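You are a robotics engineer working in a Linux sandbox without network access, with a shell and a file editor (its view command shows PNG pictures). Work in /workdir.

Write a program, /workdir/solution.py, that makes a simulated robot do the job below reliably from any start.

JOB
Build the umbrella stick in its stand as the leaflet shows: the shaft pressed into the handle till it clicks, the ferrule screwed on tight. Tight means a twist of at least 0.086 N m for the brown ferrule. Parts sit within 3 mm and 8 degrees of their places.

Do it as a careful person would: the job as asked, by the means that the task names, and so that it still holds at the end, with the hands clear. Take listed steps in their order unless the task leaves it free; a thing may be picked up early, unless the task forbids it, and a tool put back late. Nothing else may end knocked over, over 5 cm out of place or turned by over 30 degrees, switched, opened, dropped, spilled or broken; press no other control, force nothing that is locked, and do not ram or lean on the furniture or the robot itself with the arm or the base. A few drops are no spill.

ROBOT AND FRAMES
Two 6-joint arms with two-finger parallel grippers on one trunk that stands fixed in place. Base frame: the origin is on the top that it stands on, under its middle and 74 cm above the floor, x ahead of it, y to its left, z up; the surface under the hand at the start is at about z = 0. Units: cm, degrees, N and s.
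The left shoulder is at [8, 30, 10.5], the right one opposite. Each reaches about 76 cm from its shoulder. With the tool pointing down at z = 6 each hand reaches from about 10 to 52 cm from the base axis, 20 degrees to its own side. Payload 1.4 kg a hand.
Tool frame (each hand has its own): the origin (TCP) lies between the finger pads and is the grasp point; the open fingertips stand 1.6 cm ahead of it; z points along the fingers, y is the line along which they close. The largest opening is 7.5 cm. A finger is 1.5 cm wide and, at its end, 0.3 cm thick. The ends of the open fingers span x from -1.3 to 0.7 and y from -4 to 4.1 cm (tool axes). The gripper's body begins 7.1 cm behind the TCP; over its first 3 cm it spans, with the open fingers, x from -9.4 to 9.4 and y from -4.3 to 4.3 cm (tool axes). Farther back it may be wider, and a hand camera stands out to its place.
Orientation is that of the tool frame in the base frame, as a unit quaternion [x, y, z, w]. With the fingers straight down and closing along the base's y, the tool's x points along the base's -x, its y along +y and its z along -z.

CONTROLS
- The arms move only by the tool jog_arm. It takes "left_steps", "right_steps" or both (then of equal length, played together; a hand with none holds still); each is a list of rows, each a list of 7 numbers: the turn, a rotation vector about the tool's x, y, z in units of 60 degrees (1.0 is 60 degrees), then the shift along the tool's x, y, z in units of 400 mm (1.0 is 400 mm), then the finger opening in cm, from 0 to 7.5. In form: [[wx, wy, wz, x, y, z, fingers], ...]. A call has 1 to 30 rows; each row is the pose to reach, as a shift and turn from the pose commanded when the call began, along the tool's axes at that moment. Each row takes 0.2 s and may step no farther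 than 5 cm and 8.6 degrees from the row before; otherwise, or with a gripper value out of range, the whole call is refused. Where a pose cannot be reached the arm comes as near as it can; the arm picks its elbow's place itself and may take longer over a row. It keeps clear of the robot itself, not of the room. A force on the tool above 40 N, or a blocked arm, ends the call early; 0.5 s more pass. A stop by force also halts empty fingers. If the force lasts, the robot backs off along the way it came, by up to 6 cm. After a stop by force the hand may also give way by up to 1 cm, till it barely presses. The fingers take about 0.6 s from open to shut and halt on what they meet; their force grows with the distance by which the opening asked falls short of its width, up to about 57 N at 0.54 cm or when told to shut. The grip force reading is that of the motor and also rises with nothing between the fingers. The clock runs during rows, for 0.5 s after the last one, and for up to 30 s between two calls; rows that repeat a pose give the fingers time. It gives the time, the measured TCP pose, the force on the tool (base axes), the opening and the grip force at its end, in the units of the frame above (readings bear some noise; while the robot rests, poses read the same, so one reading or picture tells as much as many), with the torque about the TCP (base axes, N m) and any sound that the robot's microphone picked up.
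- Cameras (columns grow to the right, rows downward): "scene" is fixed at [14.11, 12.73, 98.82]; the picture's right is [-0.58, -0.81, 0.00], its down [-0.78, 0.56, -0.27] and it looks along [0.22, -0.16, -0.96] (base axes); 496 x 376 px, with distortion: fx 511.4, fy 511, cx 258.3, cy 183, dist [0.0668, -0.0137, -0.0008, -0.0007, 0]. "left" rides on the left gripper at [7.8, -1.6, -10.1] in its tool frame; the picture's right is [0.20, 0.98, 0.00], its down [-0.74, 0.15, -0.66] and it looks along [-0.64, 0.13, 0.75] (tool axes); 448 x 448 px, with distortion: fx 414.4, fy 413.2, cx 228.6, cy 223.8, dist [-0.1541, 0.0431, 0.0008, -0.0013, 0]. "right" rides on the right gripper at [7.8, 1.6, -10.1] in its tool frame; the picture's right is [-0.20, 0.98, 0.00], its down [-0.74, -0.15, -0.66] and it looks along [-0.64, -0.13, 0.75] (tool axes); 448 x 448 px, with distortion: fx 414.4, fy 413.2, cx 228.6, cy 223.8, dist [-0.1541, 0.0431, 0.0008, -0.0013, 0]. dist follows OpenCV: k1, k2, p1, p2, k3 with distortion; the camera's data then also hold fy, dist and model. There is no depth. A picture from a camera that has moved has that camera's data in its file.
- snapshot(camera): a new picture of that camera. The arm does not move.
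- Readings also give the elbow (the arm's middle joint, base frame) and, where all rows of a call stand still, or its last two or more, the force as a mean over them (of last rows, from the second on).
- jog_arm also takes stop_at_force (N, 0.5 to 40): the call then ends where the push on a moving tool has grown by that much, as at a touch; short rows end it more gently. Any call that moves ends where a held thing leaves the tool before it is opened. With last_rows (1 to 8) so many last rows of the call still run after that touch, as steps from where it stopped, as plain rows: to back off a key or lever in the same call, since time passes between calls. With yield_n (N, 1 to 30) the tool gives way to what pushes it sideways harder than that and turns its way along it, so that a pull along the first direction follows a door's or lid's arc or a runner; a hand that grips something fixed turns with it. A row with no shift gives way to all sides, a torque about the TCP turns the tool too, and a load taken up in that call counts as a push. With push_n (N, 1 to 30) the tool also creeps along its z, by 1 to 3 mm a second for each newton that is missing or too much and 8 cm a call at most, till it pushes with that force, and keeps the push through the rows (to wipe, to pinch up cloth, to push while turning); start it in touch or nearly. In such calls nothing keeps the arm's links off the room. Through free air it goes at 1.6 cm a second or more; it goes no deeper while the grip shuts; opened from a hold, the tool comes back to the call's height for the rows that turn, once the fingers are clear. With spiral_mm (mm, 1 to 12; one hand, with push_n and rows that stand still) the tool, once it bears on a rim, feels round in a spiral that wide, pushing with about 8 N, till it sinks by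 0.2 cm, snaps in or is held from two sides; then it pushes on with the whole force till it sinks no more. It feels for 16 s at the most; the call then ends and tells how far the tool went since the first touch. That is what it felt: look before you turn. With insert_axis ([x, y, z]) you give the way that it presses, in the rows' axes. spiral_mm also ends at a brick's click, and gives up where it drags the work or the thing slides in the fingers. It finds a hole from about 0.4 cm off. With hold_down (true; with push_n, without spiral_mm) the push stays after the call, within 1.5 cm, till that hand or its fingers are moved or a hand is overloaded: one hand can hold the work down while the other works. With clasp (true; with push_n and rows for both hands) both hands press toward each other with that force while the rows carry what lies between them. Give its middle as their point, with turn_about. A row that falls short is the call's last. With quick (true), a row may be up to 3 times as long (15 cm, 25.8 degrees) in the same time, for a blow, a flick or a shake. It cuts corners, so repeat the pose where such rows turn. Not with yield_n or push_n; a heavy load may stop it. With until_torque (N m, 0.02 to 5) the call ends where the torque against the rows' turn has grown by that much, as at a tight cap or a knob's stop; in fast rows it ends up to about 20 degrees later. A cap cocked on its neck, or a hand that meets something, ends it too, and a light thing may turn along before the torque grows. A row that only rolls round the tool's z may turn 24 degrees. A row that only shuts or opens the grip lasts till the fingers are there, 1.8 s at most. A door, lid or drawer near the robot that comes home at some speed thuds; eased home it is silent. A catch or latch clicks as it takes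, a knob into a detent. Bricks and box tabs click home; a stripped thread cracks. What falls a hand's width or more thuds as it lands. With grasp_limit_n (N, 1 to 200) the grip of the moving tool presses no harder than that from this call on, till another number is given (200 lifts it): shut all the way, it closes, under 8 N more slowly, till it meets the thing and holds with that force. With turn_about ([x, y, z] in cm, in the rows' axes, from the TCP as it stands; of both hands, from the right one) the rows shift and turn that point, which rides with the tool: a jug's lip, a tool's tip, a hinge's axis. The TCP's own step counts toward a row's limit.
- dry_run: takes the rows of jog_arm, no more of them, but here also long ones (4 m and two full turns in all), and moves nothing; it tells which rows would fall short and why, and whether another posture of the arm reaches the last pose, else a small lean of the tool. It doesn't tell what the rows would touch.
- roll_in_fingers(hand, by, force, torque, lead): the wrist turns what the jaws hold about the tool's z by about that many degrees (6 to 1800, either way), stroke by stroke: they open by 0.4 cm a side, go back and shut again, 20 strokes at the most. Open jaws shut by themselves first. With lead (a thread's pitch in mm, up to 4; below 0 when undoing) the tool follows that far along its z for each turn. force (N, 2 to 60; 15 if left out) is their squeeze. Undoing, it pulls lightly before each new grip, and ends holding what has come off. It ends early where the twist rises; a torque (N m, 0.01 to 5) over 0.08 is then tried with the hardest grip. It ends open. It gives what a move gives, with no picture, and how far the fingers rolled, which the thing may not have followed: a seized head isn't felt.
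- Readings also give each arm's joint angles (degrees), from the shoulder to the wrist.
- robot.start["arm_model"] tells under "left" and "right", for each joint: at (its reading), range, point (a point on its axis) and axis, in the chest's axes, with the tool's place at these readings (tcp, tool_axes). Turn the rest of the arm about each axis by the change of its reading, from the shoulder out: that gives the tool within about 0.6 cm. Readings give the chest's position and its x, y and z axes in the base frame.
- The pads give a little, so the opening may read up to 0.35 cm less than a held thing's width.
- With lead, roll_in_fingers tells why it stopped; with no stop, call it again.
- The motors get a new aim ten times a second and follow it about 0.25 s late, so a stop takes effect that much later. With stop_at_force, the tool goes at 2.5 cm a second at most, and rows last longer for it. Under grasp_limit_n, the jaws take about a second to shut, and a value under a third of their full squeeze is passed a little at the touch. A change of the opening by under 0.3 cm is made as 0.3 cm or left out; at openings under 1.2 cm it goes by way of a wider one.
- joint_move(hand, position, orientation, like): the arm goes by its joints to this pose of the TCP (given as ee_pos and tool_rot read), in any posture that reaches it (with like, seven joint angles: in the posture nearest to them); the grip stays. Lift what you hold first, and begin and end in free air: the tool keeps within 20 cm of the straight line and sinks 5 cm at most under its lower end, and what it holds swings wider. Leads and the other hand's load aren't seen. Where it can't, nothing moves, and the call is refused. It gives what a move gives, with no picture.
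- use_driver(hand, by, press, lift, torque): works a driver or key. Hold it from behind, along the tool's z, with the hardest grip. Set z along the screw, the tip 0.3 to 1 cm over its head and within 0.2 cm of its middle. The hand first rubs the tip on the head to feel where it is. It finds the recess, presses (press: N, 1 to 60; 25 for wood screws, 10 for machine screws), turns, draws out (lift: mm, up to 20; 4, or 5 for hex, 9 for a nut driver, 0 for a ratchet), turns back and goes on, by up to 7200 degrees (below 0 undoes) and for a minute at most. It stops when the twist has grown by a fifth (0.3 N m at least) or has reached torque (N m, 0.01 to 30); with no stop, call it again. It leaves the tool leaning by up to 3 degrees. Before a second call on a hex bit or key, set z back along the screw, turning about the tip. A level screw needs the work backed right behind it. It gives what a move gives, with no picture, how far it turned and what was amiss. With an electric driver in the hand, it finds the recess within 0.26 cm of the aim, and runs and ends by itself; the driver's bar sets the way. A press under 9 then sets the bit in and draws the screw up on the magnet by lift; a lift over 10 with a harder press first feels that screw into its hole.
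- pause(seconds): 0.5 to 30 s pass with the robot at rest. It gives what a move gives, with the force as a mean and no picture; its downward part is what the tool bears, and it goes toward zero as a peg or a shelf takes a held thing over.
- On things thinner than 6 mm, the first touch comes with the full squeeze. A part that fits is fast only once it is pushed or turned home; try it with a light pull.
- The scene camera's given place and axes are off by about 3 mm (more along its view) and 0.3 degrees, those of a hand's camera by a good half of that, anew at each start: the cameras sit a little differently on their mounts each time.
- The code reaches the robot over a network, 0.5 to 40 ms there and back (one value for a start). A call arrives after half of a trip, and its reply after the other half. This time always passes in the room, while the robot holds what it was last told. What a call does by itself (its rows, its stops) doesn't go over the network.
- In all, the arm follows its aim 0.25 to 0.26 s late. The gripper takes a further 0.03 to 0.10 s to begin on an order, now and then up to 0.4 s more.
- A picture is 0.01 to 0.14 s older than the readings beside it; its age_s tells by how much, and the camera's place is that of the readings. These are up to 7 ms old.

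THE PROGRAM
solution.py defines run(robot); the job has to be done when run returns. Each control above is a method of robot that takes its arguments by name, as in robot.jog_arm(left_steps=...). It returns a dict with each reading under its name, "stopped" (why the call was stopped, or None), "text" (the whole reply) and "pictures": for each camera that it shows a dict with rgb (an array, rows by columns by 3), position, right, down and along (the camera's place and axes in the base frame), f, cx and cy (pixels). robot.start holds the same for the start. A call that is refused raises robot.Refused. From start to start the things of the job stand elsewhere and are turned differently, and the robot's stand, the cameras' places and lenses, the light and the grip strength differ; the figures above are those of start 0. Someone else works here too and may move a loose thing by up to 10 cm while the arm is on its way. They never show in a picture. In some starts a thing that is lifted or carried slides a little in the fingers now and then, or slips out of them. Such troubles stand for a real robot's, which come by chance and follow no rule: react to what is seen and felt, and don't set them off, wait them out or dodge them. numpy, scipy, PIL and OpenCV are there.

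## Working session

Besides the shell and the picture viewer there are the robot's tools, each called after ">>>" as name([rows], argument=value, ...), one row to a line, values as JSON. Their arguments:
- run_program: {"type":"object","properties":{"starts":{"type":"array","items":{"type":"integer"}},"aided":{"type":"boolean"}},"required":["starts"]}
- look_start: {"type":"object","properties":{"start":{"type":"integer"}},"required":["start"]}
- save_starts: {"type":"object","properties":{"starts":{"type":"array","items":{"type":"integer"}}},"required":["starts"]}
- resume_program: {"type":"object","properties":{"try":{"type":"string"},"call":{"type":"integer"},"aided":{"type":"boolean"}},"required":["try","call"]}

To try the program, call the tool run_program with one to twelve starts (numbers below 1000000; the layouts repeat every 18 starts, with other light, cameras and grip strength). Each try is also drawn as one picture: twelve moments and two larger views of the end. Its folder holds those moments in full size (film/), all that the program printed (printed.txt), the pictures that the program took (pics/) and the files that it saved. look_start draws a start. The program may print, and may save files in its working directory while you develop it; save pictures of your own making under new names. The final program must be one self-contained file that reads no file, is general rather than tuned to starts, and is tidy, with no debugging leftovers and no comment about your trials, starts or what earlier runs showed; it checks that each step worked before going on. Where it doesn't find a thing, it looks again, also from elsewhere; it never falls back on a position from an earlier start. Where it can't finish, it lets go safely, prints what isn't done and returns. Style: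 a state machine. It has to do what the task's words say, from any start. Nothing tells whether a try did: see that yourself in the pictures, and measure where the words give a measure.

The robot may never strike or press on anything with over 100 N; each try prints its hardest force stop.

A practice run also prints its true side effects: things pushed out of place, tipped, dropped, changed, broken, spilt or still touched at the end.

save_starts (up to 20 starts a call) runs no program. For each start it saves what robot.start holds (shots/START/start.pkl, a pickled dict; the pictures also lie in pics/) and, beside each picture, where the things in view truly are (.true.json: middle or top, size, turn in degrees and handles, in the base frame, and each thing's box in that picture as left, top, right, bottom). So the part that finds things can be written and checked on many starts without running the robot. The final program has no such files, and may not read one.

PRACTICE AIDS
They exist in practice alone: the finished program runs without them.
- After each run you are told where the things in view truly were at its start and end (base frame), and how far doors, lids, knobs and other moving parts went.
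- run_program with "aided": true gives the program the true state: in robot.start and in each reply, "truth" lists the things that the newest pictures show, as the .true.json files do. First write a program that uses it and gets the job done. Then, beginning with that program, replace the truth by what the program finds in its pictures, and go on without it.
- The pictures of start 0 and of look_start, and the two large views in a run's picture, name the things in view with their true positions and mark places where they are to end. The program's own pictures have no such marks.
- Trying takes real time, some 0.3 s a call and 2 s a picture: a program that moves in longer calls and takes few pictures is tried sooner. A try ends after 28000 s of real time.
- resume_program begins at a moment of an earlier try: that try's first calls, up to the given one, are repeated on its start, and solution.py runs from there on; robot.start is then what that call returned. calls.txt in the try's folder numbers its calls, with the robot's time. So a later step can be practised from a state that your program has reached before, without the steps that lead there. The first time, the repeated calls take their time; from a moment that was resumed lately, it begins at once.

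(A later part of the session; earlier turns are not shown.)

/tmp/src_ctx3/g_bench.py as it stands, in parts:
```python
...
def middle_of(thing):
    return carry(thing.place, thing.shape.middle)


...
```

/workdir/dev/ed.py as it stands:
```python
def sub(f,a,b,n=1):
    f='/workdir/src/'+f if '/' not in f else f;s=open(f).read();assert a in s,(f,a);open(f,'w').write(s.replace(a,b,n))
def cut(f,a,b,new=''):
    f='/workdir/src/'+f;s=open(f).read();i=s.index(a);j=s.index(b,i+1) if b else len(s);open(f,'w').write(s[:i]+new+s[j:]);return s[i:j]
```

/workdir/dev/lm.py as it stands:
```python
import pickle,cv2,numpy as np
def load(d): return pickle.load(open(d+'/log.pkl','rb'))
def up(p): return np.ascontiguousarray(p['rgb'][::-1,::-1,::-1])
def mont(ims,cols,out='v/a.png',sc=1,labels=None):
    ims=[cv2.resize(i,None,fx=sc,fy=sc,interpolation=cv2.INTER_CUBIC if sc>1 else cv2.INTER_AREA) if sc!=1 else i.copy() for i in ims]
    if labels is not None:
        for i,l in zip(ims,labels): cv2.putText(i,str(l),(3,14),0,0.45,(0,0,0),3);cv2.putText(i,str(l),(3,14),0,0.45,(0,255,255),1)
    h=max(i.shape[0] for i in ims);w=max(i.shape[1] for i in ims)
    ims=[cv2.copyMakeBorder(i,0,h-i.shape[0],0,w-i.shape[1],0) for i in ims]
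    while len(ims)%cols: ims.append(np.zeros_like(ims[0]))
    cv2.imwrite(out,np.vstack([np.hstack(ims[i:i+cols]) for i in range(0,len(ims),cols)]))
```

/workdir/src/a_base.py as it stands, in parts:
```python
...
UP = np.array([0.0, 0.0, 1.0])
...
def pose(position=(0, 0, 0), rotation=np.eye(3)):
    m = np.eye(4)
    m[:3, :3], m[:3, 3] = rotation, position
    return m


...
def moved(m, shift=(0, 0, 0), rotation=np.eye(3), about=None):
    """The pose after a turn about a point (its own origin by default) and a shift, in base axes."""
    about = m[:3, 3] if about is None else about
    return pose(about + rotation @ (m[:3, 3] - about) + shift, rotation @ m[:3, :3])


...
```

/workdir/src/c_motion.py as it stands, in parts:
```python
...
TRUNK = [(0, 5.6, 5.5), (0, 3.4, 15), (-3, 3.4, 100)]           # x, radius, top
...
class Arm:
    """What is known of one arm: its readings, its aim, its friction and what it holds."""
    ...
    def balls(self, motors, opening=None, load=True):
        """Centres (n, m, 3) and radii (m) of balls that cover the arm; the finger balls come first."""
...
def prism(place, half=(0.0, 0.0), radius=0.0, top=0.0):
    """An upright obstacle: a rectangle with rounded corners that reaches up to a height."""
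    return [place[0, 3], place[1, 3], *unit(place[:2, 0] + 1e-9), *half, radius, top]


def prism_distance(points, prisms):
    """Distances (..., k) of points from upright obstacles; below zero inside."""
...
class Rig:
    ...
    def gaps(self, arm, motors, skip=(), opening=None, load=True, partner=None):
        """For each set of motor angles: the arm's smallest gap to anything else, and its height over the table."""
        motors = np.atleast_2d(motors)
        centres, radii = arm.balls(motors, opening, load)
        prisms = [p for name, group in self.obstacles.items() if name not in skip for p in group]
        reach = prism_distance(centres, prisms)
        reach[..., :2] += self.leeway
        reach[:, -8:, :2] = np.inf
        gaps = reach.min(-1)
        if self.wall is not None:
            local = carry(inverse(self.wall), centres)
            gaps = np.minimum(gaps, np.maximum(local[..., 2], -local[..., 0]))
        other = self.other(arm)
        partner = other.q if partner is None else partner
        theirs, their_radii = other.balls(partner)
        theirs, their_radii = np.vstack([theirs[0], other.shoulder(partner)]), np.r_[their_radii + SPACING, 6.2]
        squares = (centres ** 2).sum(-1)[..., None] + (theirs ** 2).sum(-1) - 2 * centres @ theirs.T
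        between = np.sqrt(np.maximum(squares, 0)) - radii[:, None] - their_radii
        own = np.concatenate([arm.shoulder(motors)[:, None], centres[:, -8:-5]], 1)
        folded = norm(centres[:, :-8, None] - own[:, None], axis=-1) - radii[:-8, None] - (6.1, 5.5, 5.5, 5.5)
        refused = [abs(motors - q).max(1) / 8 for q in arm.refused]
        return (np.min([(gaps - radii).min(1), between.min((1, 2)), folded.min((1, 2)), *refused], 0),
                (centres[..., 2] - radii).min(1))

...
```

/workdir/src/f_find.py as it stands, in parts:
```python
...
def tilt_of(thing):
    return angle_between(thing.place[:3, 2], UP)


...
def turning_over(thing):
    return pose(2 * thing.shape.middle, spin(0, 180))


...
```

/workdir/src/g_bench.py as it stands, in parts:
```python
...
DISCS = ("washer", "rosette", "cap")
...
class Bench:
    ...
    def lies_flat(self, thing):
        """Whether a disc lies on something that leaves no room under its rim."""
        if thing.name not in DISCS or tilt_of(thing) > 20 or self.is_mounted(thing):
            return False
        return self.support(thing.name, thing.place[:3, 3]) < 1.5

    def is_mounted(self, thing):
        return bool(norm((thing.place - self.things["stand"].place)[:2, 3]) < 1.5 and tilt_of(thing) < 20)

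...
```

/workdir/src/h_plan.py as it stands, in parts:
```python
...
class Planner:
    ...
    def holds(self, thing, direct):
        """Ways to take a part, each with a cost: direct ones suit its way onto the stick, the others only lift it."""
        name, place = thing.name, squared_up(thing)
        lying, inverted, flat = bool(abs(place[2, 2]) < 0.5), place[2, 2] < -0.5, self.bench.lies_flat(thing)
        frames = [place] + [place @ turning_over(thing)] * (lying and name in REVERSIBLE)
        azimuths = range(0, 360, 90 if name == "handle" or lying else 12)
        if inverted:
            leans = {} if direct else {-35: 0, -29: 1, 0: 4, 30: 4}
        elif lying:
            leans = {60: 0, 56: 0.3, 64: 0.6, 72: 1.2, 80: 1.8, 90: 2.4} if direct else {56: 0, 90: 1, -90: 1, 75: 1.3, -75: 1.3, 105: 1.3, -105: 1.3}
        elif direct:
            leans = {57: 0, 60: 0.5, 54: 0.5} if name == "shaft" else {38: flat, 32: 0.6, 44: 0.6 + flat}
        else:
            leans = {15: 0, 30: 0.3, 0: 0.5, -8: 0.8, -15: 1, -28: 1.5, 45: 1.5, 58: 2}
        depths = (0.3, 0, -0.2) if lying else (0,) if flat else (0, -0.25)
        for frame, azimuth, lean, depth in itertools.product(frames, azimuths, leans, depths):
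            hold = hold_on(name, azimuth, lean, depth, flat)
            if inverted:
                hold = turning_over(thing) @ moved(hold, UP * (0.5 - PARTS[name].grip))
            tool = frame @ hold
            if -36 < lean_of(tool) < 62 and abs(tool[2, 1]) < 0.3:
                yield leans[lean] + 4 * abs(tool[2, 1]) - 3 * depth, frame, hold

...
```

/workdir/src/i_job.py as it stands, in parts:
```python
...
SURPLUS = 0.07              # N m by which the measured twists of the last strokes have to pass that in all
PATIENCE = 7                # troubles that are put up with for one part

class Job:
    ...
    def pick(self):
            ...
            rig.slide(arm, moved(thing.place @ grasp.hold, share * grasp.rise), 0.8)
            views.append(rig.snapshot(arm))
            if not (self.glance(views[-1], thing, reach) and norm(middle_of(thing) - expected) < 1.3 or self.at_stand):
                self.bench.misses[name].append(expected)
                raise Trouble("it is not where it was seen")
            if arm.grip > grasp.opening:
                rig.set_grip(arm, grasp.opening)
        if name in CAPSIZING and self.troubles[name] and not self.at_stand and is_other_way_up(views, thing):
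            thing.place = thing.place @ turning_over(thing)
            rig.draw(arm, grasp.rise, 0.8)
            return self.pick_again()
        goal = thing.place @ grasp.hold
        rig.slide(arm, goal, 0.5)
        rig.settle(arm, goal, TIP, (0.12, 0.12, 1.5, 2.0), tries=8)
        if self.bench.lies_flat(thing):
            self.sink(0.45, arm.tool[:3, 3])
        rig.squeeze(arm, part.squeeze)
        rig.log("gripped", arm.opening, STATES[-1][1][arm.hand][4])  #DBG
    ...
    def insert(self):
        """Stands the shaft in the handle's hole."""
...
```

```bash
cd /workdir && grep -h "would meet" runs/*/log.txt | cut -c1-260 | head -30; grep -c "would meet" runs/*/log.txt | grep -v ":0"; grep -n "would meet" runs/035_start400/log.txt | head -3
```

```text
[74 125s] REPLY None ["left hand out of reach, approached as far as the arm can: row 12 (row 12: the arm would meet the robot's body; short by 1.1 cm and 1.0 degrees)"]
[83 134s] REPLY None ["left hand out of reach, approached as far as the arm can: row 6 (row 6: the arm would meet the robot's body; short by 1.3 cm and 3.0 degrees)"]
[201 315s] REPLY None ['right hand out of reach, approached as far as the arm can: row 1 (row 1: the arm would meet the other arm; short by 2.3 cm and 4.0 degrees)']
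[202 316s] REPLY None ['right hand out of reach, approached as far as the arm can: row 1 (row 1: the arm would meet the other arm; short by 1.4 cm and 2.0 degrees)']
[203 317s] REPLY None ['right hand out of reach, approached as far as the arm can: row 1 (row 1: the arm would meet the other arm; short by 1.6 cm and 2.0 degrees)']
[204 317s] REPLY None ['right hand out of reach, approached as far as the arm can: row 1 (row 1: the arm would meet the other arm; short by 1.6 cm and 2.0 degrees)']
[205 318s] REPLY None ['right hand out of reach, approached as far as the arm can: row 1 (row 1: the arm would meet the other arm; short by 1.8 cm and 2.0 degrees)']
[206 319s] REPLY None ['right hand out of reach, approached as far as the arm can: row 1 (row 1: the arm would meet the other arm; short by 2.0 cm and 2.0 degrees)']
[207 320s] REPLY None ['right hand out of reach, approached as far as the arm can: row 1 (row 1: the arm would meet the other arm; short by 2.0 cm and 2.0 degrees)']
[208 320s] REPLY None ['right hand out of reach, approached as far as the arm can: row 1 (row 1: the arm would meet the other arm; short by 2.1 cm and 2.0 degrees)']
[209 321s] REPLY None ['right hand out of reach, approached as far as the arm can: row 1 (row 1: the arm would meet the other arm; short by 2.1 cm and 2.0 degrees)']
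[210 322s] REPLY None ['right hand out of reach, approached as far as the arm can: row 1 (row 1: the arm would meet the other arm; short by 2.1 cm and 2.0 degrees)']
[211 322s] REPLY None ['right hand out of reach, approached as far as the arm can: row 1 (row 1: the arm would meet the other arm; short by 2.1 cm and 2.0 degrees)']
[212 323s] REPLY None ['right hand out of reach, approached as far as the arm can: row 1 (row 1: the arm would meet the other arm; short by 2.1 cm and 2.0 degrees)']
[226 342s] REPLY None ['right hand out of reach, approached as far as the arm can: row 17 (row 17: the arm would meet the other arm; short by 0.5 cm and 2.0 degrees)']
[64 139s] REPLY None ["right hand out of reach, approached as far as the arm can: row 8 (row 8: the arm would meet the robot's body; short by 0.4 cm and 1.0 degrees)"]
[60 134s] REPLY None ["left hand out of reach, approached as far as the arm can: row 14 (row 14: the arm would meet the robot's body; short by 0.5 cm and 2.0 degrees)"]
[73 180s] REPLY None ["right hand out of reach, approached as far as the arm can: row 7 (row 7: the arm would meet the robot's body; short by 0.4 cm and 1.0 degrees)"]
[110 236s] REPLY None ['left hand out of reach, approached as far as the arm can: row 3 (row 3: the arm would meet the other arm; short by 0.4 cm and 0.0 degrees)']
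[77 184s] REPLY None ["left hand out of reach, approached as far as the arm can: row 2 (row 2: the arm would meet the robot's body; short by 0.3 cm and 4.0 degrees)"]
[65 152s] REPLY None ["left hand out of reach, approached as far as the arm can: row 8 (row 8: the arm would meet the robot's body; short by 0.4 cm and 1.0 degrees)"]
[77 176s] REPLY None ['right hand out of reach, approached as far as the arm can: row 5 (row 5: the arm would meet the other arm; short by 0.6 cm and 1.0 degrees)']
[85 196s] REPLY None ["left hand out of reach, approached as far as the arm can: row 14 (row 14: the arm would meet the robot's body; short by 0.9 cm and 3.0 degrees)"]
[87 198s] REPLY None ["left hand out of reach, approached as far as the arm can: row 2 (row 2: the arm would meet the robot's body; short by 0.6 cm and 2.0 degrees)"]
[89 199s] REPLY None ["left hand out of reach, approached as far as the arm can: row 2 (row 2: the arm would meet the robot's body; short by 0.8 cm and 3.0 degrees)"]
[94 210s] REPLY None ["left hand out of reach, approached as far as the arm can: row 14 (row 14: the arm would meet the robot's body; short by 0.7 cm and 2.0 degrees)"]
[96 212s] REPLY None ["left hand out of reach, approached as far as the arm can: row 2 (row 2: the arm would meet the robot's body; short by 0.4 cm and 1.0 degrees)"]
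[98 213s] REPLY None ["left hand out of reach, approached as far as the arm can: row 1 (row 1: the arm would meet the robot's body; short by 0.3 cm and 1.0 degrees)"]
[104 225s] REPLY None ["left hand out of reach, approached as far as the arm can: row 14 (row 14: the arm would meet the robot's body; short by 0.5 cm and 2.0 degrees)"]
[106 226s] REPLY None ["left hand out of reach, approached as far as the arm can: row 2 (row 2: the arm would meet the robot's body; short by 0.5 cm and 1.0 degrees)"]
runs/009_start1/log.txt:1
runs/009_start2/log.txt:14
runs/011_start0/log.txt:1
runs/011_start11/log.txt:1
runs/011_start8/log.txt:1
runs/016_start5/log.txt:1
runs/017_start22/log.txt:1
runs/017_start25/log.txt:1
runs/022_start101/log.txt:19
runs/022_start228/log.txt:6
runs/022_start83/log.txt:39
runs/027_start317/log.txt:3
runs/035_start400/log.txt:18
65:[129 303s] REPLY None ["right hand out of reach, approached as far as the arm can: row 9 (row 9: the arm would meet the robot's body; short by 0.5 cm and 2.0 degrees)"]
68:[131 305s] REPLY None ["right hand out of reach, approached as far as the arm can: row 2 (row 2: the arm would meet the robot's body; short by 0.8 cm and 3.0 degrees)"]
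70:[133 307s] REPLY None ["right hand out of reach, approached as far as the arm can: row 2 (row 2: the arm would meet the robot's body; short by 0.4 cm and 4.0 degrees)"]
```

```bash
cd /workdir && cat > dev/body_stats.py <<'E'
from env import *
import re
for d in ['016_start5','017_start22','017_start25','022_start101','022_start228','022_start83','027_start317','035_start400']:
    try: start,V,X=pickle.load(open(f'/workdir/runs/{d}/views.pkl','rb'))
    except Exception as e: print(d,e);continue
    if 'states' not in X: print(d,'no states');continue
    S=dict(X['states']);seen=[]
    for l in open(f'/workdir/runs/{d}/log.txt'):
        m=re.match(r"\[(\d+) .*(left|right) hand out of reach.*robot's body; short by ([\d.]+)",l)
        if not m: continue
        c,h=int(m[1]),m[2];arm=Arm(h,start);q=X['aims'][c][1] if 'aims' in X and c in X['aims'] else None;qq=S[c][h][0]
        if any(abs(qq-s).max()<3 for s in seen): continue
        seen.append(qq)
        C,R=arm.balls(qq,S[c][h][3]);P=[prism(pose([x,0,0]),radius=r,top=t) for x,r,t in TRUNK]
        g=prism_distance(C[0],P)-R[:,None];k=np.unravel_index(g.argmin(),g.shape)
        print(d,c,h,qq.round(0),'short',m[3],'gap %.1f ball %d prism %d'%(g.min(),k[0]-len(R),k[1]),C[0][k[0]].round(1),'links',g[-8:].min(1).round(1))
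E
cd dev && OMP_NUM_THREADS=1 python body_stats.py 2>&1 | cut -c1-230 | head -50
```

```text
017_start22 77 left [ 63. -26. 131.  75.  88.  -3.] short 0.3 gap 9.6 ball -45 prism 1 [ 9.9 10.4 15.6] links [23.4 26.3 28.6 29.5 25.9 21.4 17.6 15. ]
017_start25 65 left [-45. -29. 128.  85.  92.   1.] short 0.4 gap 13.1 ball -5 prism 2 [-1.5 22.5 33.7] links [21.8 19.7 17.1 13.1 19.7 25.2 30.9 36.8]
022_start101 85 left [ 22. -42. 128.  84.  88.  -1.] short 0.9 gap 20.4 ball -41 prism 1 [11.  22.1 19.2] links [22.9 24.8 26.4 26.9 25.7 24.  23.3 23.7]
022_start228 94 left [ 72. -30. 128.  83.  89.  -1.] short 0.3 gap 9.2 ball -45 prism 1 [ 6.4 12.  17.6] links [23.8 27.3 30.2 31.7 27.6 22.4 17.6 13.7]
022_start228 217 left [ 69. -29. 128.  82.  89. -10.] short 0.7 gap 9.4 ball -45 prism 1 [ 6.6 12.1 17.4] links [23.6 27.  29.7 31.  27.1 22.  17.5 13.9]
022_start83 63 left [ 24. -32. 127.  85.  89.  15.] short 0.5 gap 19.7 ball -61 prism 0 [12.2 21.5 11.2] links [23.  24.4 25.5 25.4 24.6 23.3 23.4 24.6]
022_start83 252 left [ 24. -41. 128.  83.  88.  -2.] short 0.7 gap 20.2 ball -41 prism 1 [10.9 22.  19. ] links [23.  25.  26.7 27.3 25.9 24.  23.2 23.5]
022_start83 429 left [ 25. -32. 129.  83.  89.  -1.] short 0.8 gap 20.1 ball -41 prism 1 [12.1 21.4 17.7] links [23.  24.5 25.7 25.6 24.7 23.3 23.2 24.3]
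022_start83 525 left [ 29. -33. 130.  85.  89.   2.] short 0.4 gap 19.2 ball -41 prism 1 [10.5 21.2 17.4] links [23.1 24.9 26.4 26.6 25.2 23.4 22.7 23.3]
022_start83 661 left [ 25. -41. 130.  83.  85. -18.] short 0.2 gap 19.3 ball -45 prism 1 [15.2 18.  19.3] links [23.  25.1 26.8 27.5 26.  24.  23.1 23.4]
022_start83 698 left [ 24. -41. 129.  82.  85. -15.] short 0.4 gap 20.0 ball -44 prism 1 [14.7 19.3 19.6] links [23.  24.9 26.6 27.2 25.9 24.  23.2 23.6]
027_start317 92 left [-28. -28. 127.  84.  89.  31.] short 0.8 gap 15.8 ball -5 prism 2 [-3.1 25.2 33.9] links [22.1 20.7 18.9 15.8 20.8 25.  29.9 35.1]
035_start400 129 right [ 98.  -9. 133.  60. 120. -75.] short 0.5 gap 2.3 ball -40 prism 1 [ 4.  -5.7 10.9] links [21.8 23.5 24.5 24.  19.6 13.8  8.1  2.6]
```

```bash
cd /workdir && cat src/b_shapes.py | sed -n 1,135p; grep -n "cap" runs/035_start394/log.txt | cut -c1-220 | tail -60
```

```text
# ------------------------------------------------------------------------------------ shapes

def circle(radius, z, corners=32):
    angles = np.arange(corners) * 2 * np.pi / corners
    return np.c_[radius * np.cos(angles), radius * np.sin(angles), np.full(corners, z)]


def oblong(half_x, half_y, z, rounding=0.0, corners=4):
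    """A level rectangle with rounded corners."""
    per = corners // 4
    angles = rad(np.repeat([0, 90, 180, 270], per) + np.tile(np.linspace(0, 90, per) if per > 1 else 45, 4))
    signs = np.repeat([(1, 1), (-1, 1), (-1, -1), (1, -1)], per, 0)
    flat = signs * (half_x - rounding, half_y - rounding) + rounding * np.c_[np.cos(angles), np.sin(angles)]
    return np.c_[flat, np.full(corners, z)]


def lathe(*profile, corners=32):
    """A round solid; its profile of (radius, height) runs outward, up and inward again."""
    return np.array([circle(radius, z, corners) for radius, z in profile])


def crown(radius, *heights):
    """The profile of two flanges on a hub, with a groove between them."""
    radii = 0.685, radius, radius, 0.85, 0.85, radius, radius, 0.685
    return zip(radii, np.repeat(heights, (2, 2, 2, 1, 1)))


def block(half_x, half_y, bottom, top):
    return np.array([oblong(0, 0, bottom), oblong(half_x, half_y, bottom), oblong(half_x, half_y, top), oblong(0, 0, top)])


def blocked(eye, points, quads):
    """Which points lie hidden from the eye behind one of some flat four-sided faces."""
    corners, sights = quads - eye, points - eye
    normals = np.cross(corners[:, 2] - corners[:, 0], corners[:, 3] - corners[:, 1])
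    heights = np.sum(normals * corners.mean(1), 1)
    front = heights < -1e-9
    corners, normals, heights = corners[front], normals[front], heights[front]
    hit = sights @ normals.T * (1 - 0.06 / norm(sights, axis=1, keepdims=True)) < heights
    for k in range(4):
        hit &= sights @ np.cross(corners[:, k - 1], corners[:, k]).T <= 1e-9
    return hit.any(1)


class Shape:
    """A surface made of lofts; a loft is a closed run of rings (rings, corners, 3)."""

    def __init__(self, *lofts):
        self.lofts, quads, edges = lofts, [], []
        for a in lofts:
            b, d = np.roll(a, -1, 1), np.roll(a, -1, 0)
            c = np.roll(b, -1, 0)
            normals = unit(np.cross(c - a, d - b))
            quads.append(np.stack([a, b, c, d], 2).reshape(-1, 4, 3))
            edges.append(np.stack([a, b, normals, np.roll(normals, 1, 0)], 2).reshape(-1, 4, 3))
            edges.append(np.stack([a, d, normals, np.roll(normals, 1, 1)], 2).reshape(-1, 4, 3))
        quads, edges = np.concatenate(quads), np.concatenate(edges)
        self.quads = quads[norm(np.cross(quads[:, 2] - quads[:, 0], quads[:, 3] - quads[:, 1]), axis=1) > 1e-6]
        self.edges = edges[(norm(edges[:, 1] - edges[:, 0], axis=1) > 1e-6) & (norm(edges[:, 2:], axis=2).min(1) > 0.5)]
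        self.points = self.quads.reshape(-1, 3)
        self.height = self.points[:, 2].max()
        self.radius = norm(self.points[:, :2], axis=1).max()
        self.middle = UP * self.height / 2
        size = max(self.radius, 0.6)
        self.balls = np.array([(0, 0, z, size) for z in np.linspace(0, self.height, int(self.height / size) + 3)[1:-1]])

    def outline(self, eye, spacing):
        """Points on the rims and creases that show from an eye, their tangents, and their outward directions."""
        a, b, one, two = self.edges.transpose(1, 0, 2)
        facing = np.sum(one * (eye - a), 1) > 0, np.sum(two * (eye - a), 1) > 0
        rim = facing[0] != facing[1]
        chosen = np.flatnonzero(rim | facing[0] & (np.sum(one * two, 1) < 0.77))
        lengths = norm(np.cross((b - a)[chosen], unit(eye - a[chosen])), axis=1)
        ends = np.cumsum(lengths)
        marks = np.linspace(0, ends[-1], int(np.clip(ends[-1] / spacing, 24, 500)), endpoint=False) + 1e-4
        k = np.searchsorted(ends, marks)
        share, k = ((ends[k] - marks) / lengths[k])[:, None], chosen[k]
        points, outward = a[k] + share * (b - a)[k], unit(one[k] + two[k])
        seen = ~blocked(eye, points + 0.02 * outward, self.quads)
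        return points[seen], unit(b - a)[k][seen], outward[seen], rim[k][seen]

    def skin(self, eye, count):
        """Points spread over the surface that shows from an eye."""
        q, random = self.quads, np.random.default_rng(0)
        areas = np.maximum(np.sum(np.cross(q[:, 2] - q[:, 0], q[:, 3] - q[:, 1]) * unit(eye - q[:, 0]), 1), 0)
        q = q[np.searchsorted(np.cumsum(areas), (np.arange(count) + 0.5) / count * areas.sum())]
        u, v = random.random((2, count, 1))
        points = (1 - v) * (q[:, 0] + u * (q[:, 1] - q[:, 0])) + v * (q[:, 3] + u * (q[:, 2] - q[:, 3]))
        return points[~blocked(eye, points, self.quads)]


FINGER = ((-7.2, -9.4, 0.85, 2.6), (-5.5, -9.0, 0.8, 2.5), (-3.9, -5.63, 0.64, 1.85), (0.1, -1.9, 0.61, 0.55),
          (1.66, -0.54, 0.62, 0.3))        # sections along the tool's z: z, from x, to x, thickness


def finger_lofts(opening, margin=0.0, sections=FINGER):
    rings = [oblong((front - back) / 2 + margin, thick / 2 + margin, z + margin * (z > 1))
             + [(front + back) / 2, (opening + thick) / 2, 0] for z, back, front, thick in sections]
    finger = np.array([rings[0].mean(0) + 0 * rings[0], *rings, rings[-1].mean(0) + 0 * rings[0]])
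    return finger, (finger * [1, -1, 1])[:, ::-1]


@functools.lru_cache(None)
def finger_quads(opening, margin):
    """The faces of a gripper's fingers and body in its tool frame, a little too large."""
    body = block(5.2, 4.4, -10, -6.9) - [4.3, 0, 0], block(3, 3, -20, -10) - [4.4, 0, 0]
    return Shape(*finger_lofts(opening, margin), *body).quads


SHAPES = {
    "stand": Shape(block(4.2, 5.0, 0, 0.8),
                   np.array([oblong(h, h, z) for h, z in ((2.34, 0.8), (2.34, 3.25), (1.73, 3.25), (1.55, 2.95), (1.55, 0.8))])),
    "board": Shape(block(10, 6.25, 0, 0.9)),
    "holder": Shape(lathe((0, 0), (1.2, 0), (1.2, 3.0), (0, 3.0))),
    "handle": Shape(np.array([oblong(0, 0, 0, 0, 32), oblong(1.3, 1.3, 0, 0.65, 32), oblong(1.5, 1.5, 0.4, 0.75, 32),
                              oblong(1.5, 1.5, 5.0, 0.75, 32), oblong(1.35, 1.35, 5.6, 0.7, 32),
                              circle(0.42, 5.6), circle(0.42, 2.6), circle(0, 2.6)])),
    "shaft": Shape(lathe((0, 0), (0.385, 0), (0.385, 13.4), (0.29, 13.4), (0.29, 17.5), (0, 17.5), corners=24)),
    "cup": Shape(lathe((0.43, 0), (1.3, 0), (1.62, 0.36), (1.84, 0.68), (1.9, 0.9), (1.9, 1.8), (1.68, 1.8), (1.68, 1.0),
                       (1.2, 0.27), (0.43, 0.27))),
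    "spring": Shape(lathe((0, 0), (0.6, 0), (0.6, 2.6), (0, 2.6))),
    "runner": Shape(lathe((0.44, 0), (0.68, 0), (0.68, 0.15), (0.54, 0.45), (0.54, 1.3), (0.685, 1.57),
                          *crown(1.11, 3.45, 3.67, 3.9, 4.23, 4.4), (0.44, 4.4))),
    "sleeve": Shape(lathe((0.44, 0), (0.68, 0), (0.68, 2.2), (0.44, 2.2))),
    "notch": Shape(lathe((0.32, 0), (0.685, 0), *crown(1.17, 0.5, 0.71, 0.935, 1.2, 1.3), (0.32, 1.3))),
    "washer": Shape(lathe((0.33, 0), (1.4, 0), (1.4, 0.3), (0.33, 0.3))),
    "rosette": Shape(lathe((0.33, 0), (1.86, 0), (1.86, 0.3), (0.33, 0.3))),
    "cap": Shape(lathe((0.32, 0), (1.6, 0), (1.6, 0.36), (1.42, 0.58), (1.15, 0.71), (0.8, 0.8), (0.32, 0.84))),
    "ferrule": Shape(lathe((0, 0), (0.795, 0), (0.795, 1.8), (0.66, 2.8), (0.5, 3.6), (0.4, 3.8), (0, 3.8))),
}
19:[67 154s] hints cap [(0.7, array([ 24., -17.])), (0.23, array([21., 26.])), (0.22, array([ 17., -23.])), (0.18, array([42., -3.])), (0.15, array([31., 32.]))]
20:[69 159s]   verify cap [ 23.56 -17.23   2.32] 2 0.7 [ 23.77 -17.42   2.06] [-0. -0.  1.]
792:[1503 3349s] == PICK cap
799:[1524 3379s] == THREAD cap
800:[1525 3381s] DROP cap [30.22 -5.9  21.96]
803:[1529 3388s] == RECOVER cap
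805:[1529 3388s] == RECOVER cap
806:[1531 3394s] == FIND cap
809:[1534 3400s] hints cap [(0.76, array([ 32., -11.])), (0.43, array([33., -4.])), (0.36, array([28., -4.])), (0.32, array([34.,  2.]))]
810:[1538 3410s]   verify cap [ 32.02 -11.06   1.32] 2 0.81 [ 31.93 -10.88   1.52] [ 0. -0.  1.]
811:[1538 3410s] == PICK cap
815:[0 0s] way up cap 0.085 0
816:[1546 3425s] == PICK cap
820:[0 0s] way up cap -0.005 179
823:[1558 3447s] == SET_ASIDE cap
825:[1568 3476s]   verify cap [16.   -2.    1.63] 2 0.13 [15.93 -0.22  1.65] [0.55 0.57 0.61]
827:[1568 3476s] == RECOVER cap
828:[1570 3482s] == FIND cap
831:[1572 3487s] hints cap [(0.79, array([16.,  1.])), (0.43, array([33., -4.])), (0.36, array([28., -4.])), (0.33, array([34.,  2.]))]
832:[1576 3498s]   verify cap [16.45  1.19  0.42] 2 0.87 [16.51  0.88  0.51] [ 0. -0.  1.]
833:[1576 3498s] == PICK cap
837:[0 0s] way up cap 0.112 0
838:[1586 3522s] == PICK cap
842:[0 0s] way up cap 0.001 178
845:[1597 3545s] == RECOVER cap
846:[1599 3550s] == FIND cap
849:[1601 3555s] hints cap [(0.77, array([16.,  1.])), (0.42, array([33., -4.])), (0.35, array([28., -4.])), (0.33, array([34.,  2.]))]
850:[1605 3567s]   verify cap [16.1   0.87  0.42] 2 0.87 [16.26  0.57  0.46] [-0. -0.  1.]
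851:[1605 3567s] == PICK cap
855:[0 0s] way up cap 0.107 0
856:[1615 3591s] == PICK cap
860:[0 0s] way up cap -0.007 177
863:[1626 3614s] == FINISH cap
864:[1626 3614s] SKIPPED cap
865:[1627 3615s] == NEXT cap
```

```bash
cd /workdir && sed -n '838,845p;856,863p' runs/035_start394/log.txt | cut -c1-250; cat dev/fits.py | head -20
```

```text
[1586 3522s] == PICK cap
[1586 3522s] grasp left False 7.5 lean 151 world -29 az 43 open 4.9 [16.37  1.26  1.31]
[1591 3536s] glance 152 0.53 [-0.02 -0.1  -0.  ] [-0.37 -0.04 -0.21] <16.0 1.2 0.4 t180 y60>
[1594 3540s] glance 153 0.56 [0.01 0.01 0.  ] [-1.91 -0.95 -0.38] <16.0 1.2 0.4 t180 y60>
[0 0s] way up cap 0.001 178
[1597 3545s] gripped 1.94 0.1
[1597 3545s] TROUBLE the fingers did not close on it 
[1597 3545s] == RECOVER cap
[1615 3591s] == PICK cap
[1615 3591s] grasp left False 4.9 lean 151 world -29 az 33 open 4.9 [16.05  0.99  1.26]
[1620 3605s] glance 156 0.58 [-0.06 -0.1  -0.  ] [-1.37 -0.55 -0.29] <15.7 0.9 0.4 t180 y57>
[1622 3607s] glance 157 0.6 [ 0.04 -0.03 -0.  ] [-1.69 -0.41  0.9 ] <15.7 0.9 0.4 t180 y57>
[0 0s] way up cap -0.007 177
[1626 3614s] gripped 1.67 0.1
[1626 3614s] TROUBLE the fingers did not close on it 
[1626 3614s] == FINISH cap
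"""fits.py RUN i j k ... [-n] : overlays of recorded fits"""
exec(open('/workdir/dev/env.py').read())
def fit_views(V,X,i):
    label,vs,ts,*sh=X['fits'][i];out=[];sh=sh[0] if sh else [None]*9
    for k,p,tools in vs:
        v=V[k];v.pose=p.copy();v.tools={h:t.copy() for h,t in tools.items()};v.tint=v.rec['tint'];out.append(v)
    return label,out,[Thing(n,p.copy(),ARMS.get(h),l and Shape(*l)) for (n,p,h),l in zip(ts,sh)]
if __name__=='__main__':
    a=sys.argv[1:];dots='-n' not in a;full='-f' in a
    half=float(a[a.index('-h')+1]) if '-h' in a else None
    if half: i=a.index('-h');a=a[:i]+a[i+2:]
    a=[x for x in a if x[0]!='-'];s,V,X=load_run(a[0]);ims=[];L=[]
    for i in map(int,a[1:]):
        label,vs,ts=fit_views(V,X,i)
        for v in vs:
            c=v.eye+20*v.pose[:3,2] if full else (ts[0].seen_at(v)[:3,3] if half else None)
            ims.append(overlay(v,ts,420,c,224 if full else half,dots=dots));L.append(f'{i} {label} {v.hand} v{v.index}')
    mont(ims,4,labels=L)
```

```bash
cd /workdir && cat > /tmp/e.py <<'E'
import sys;sys.path.insert(0,'/workdir/dev')
from ed import sub
sub('c_motion.py','refused = [abs(motors - q).max(1) / 8 for q in arm.refused]','refused = [abs(motors - q).max(1) / 6 - 1 for q in arm.refused]')
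sub('g_bench.py','if thing.name not in DISCS or tilt_of(thing) > 20 or self.is_mounted(thing):','if thing.name not in DISCS or 20 < tilt_of(thing) < 160 or self.is_mounted(thing):')
sub('i_job.py','            thing.place = thing.place @ turning_over(thing)\n','            thing.place = moved(thing.place, UP * (expected - middle_of(thing))) @ turning_over(thing)\n')
sub('i_job.py','PATIENCE = 7                #','PATIENCE = 11               #')
sub('h_plan.py','''        elif lying:
            leans = {60: 0, 56: 0.3, 64: 0.6, 72: 1.2, 80: 1.8, 90: 2.4} if direct else {56: 0, 90: 1, -90: 1, 75: 1.3, -75: 1.3, 105: 1.3, -105: 1.3}
''','''        elif lying and direct:
            leans = {60: 0, 56: 0.3, 64: 0.6, 72: 1.2, 80: 1.8, 90: 2.4}
        elif lying:
            leans = {56: 0} | {sign * lean: 1 + abs(lean - 90) / 50 for lean in (75, 90, 105, 120, 132) for sign in (1, -1)}
''')
E
python /tmp/e.py; python --version; grep -n "PATIENCE" src/*.py | cut -c1-160; python dev/build.py
```

```text
Python 3.13.15
src/i_job.py:11:PATIENCE = 11               # troubles that are put up with for one part
src/i_job.py:40:                state = State.RECOVER if self.troubles[self.name] <= PATIENCE else State.FINISH
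src/i_job.py:184:        return State.PICK if self.troubles[self.name] <= PATIENCE else State.FINISH
src/i_job.py:219:        if self.set_asides[name] > PATIENCE:
```

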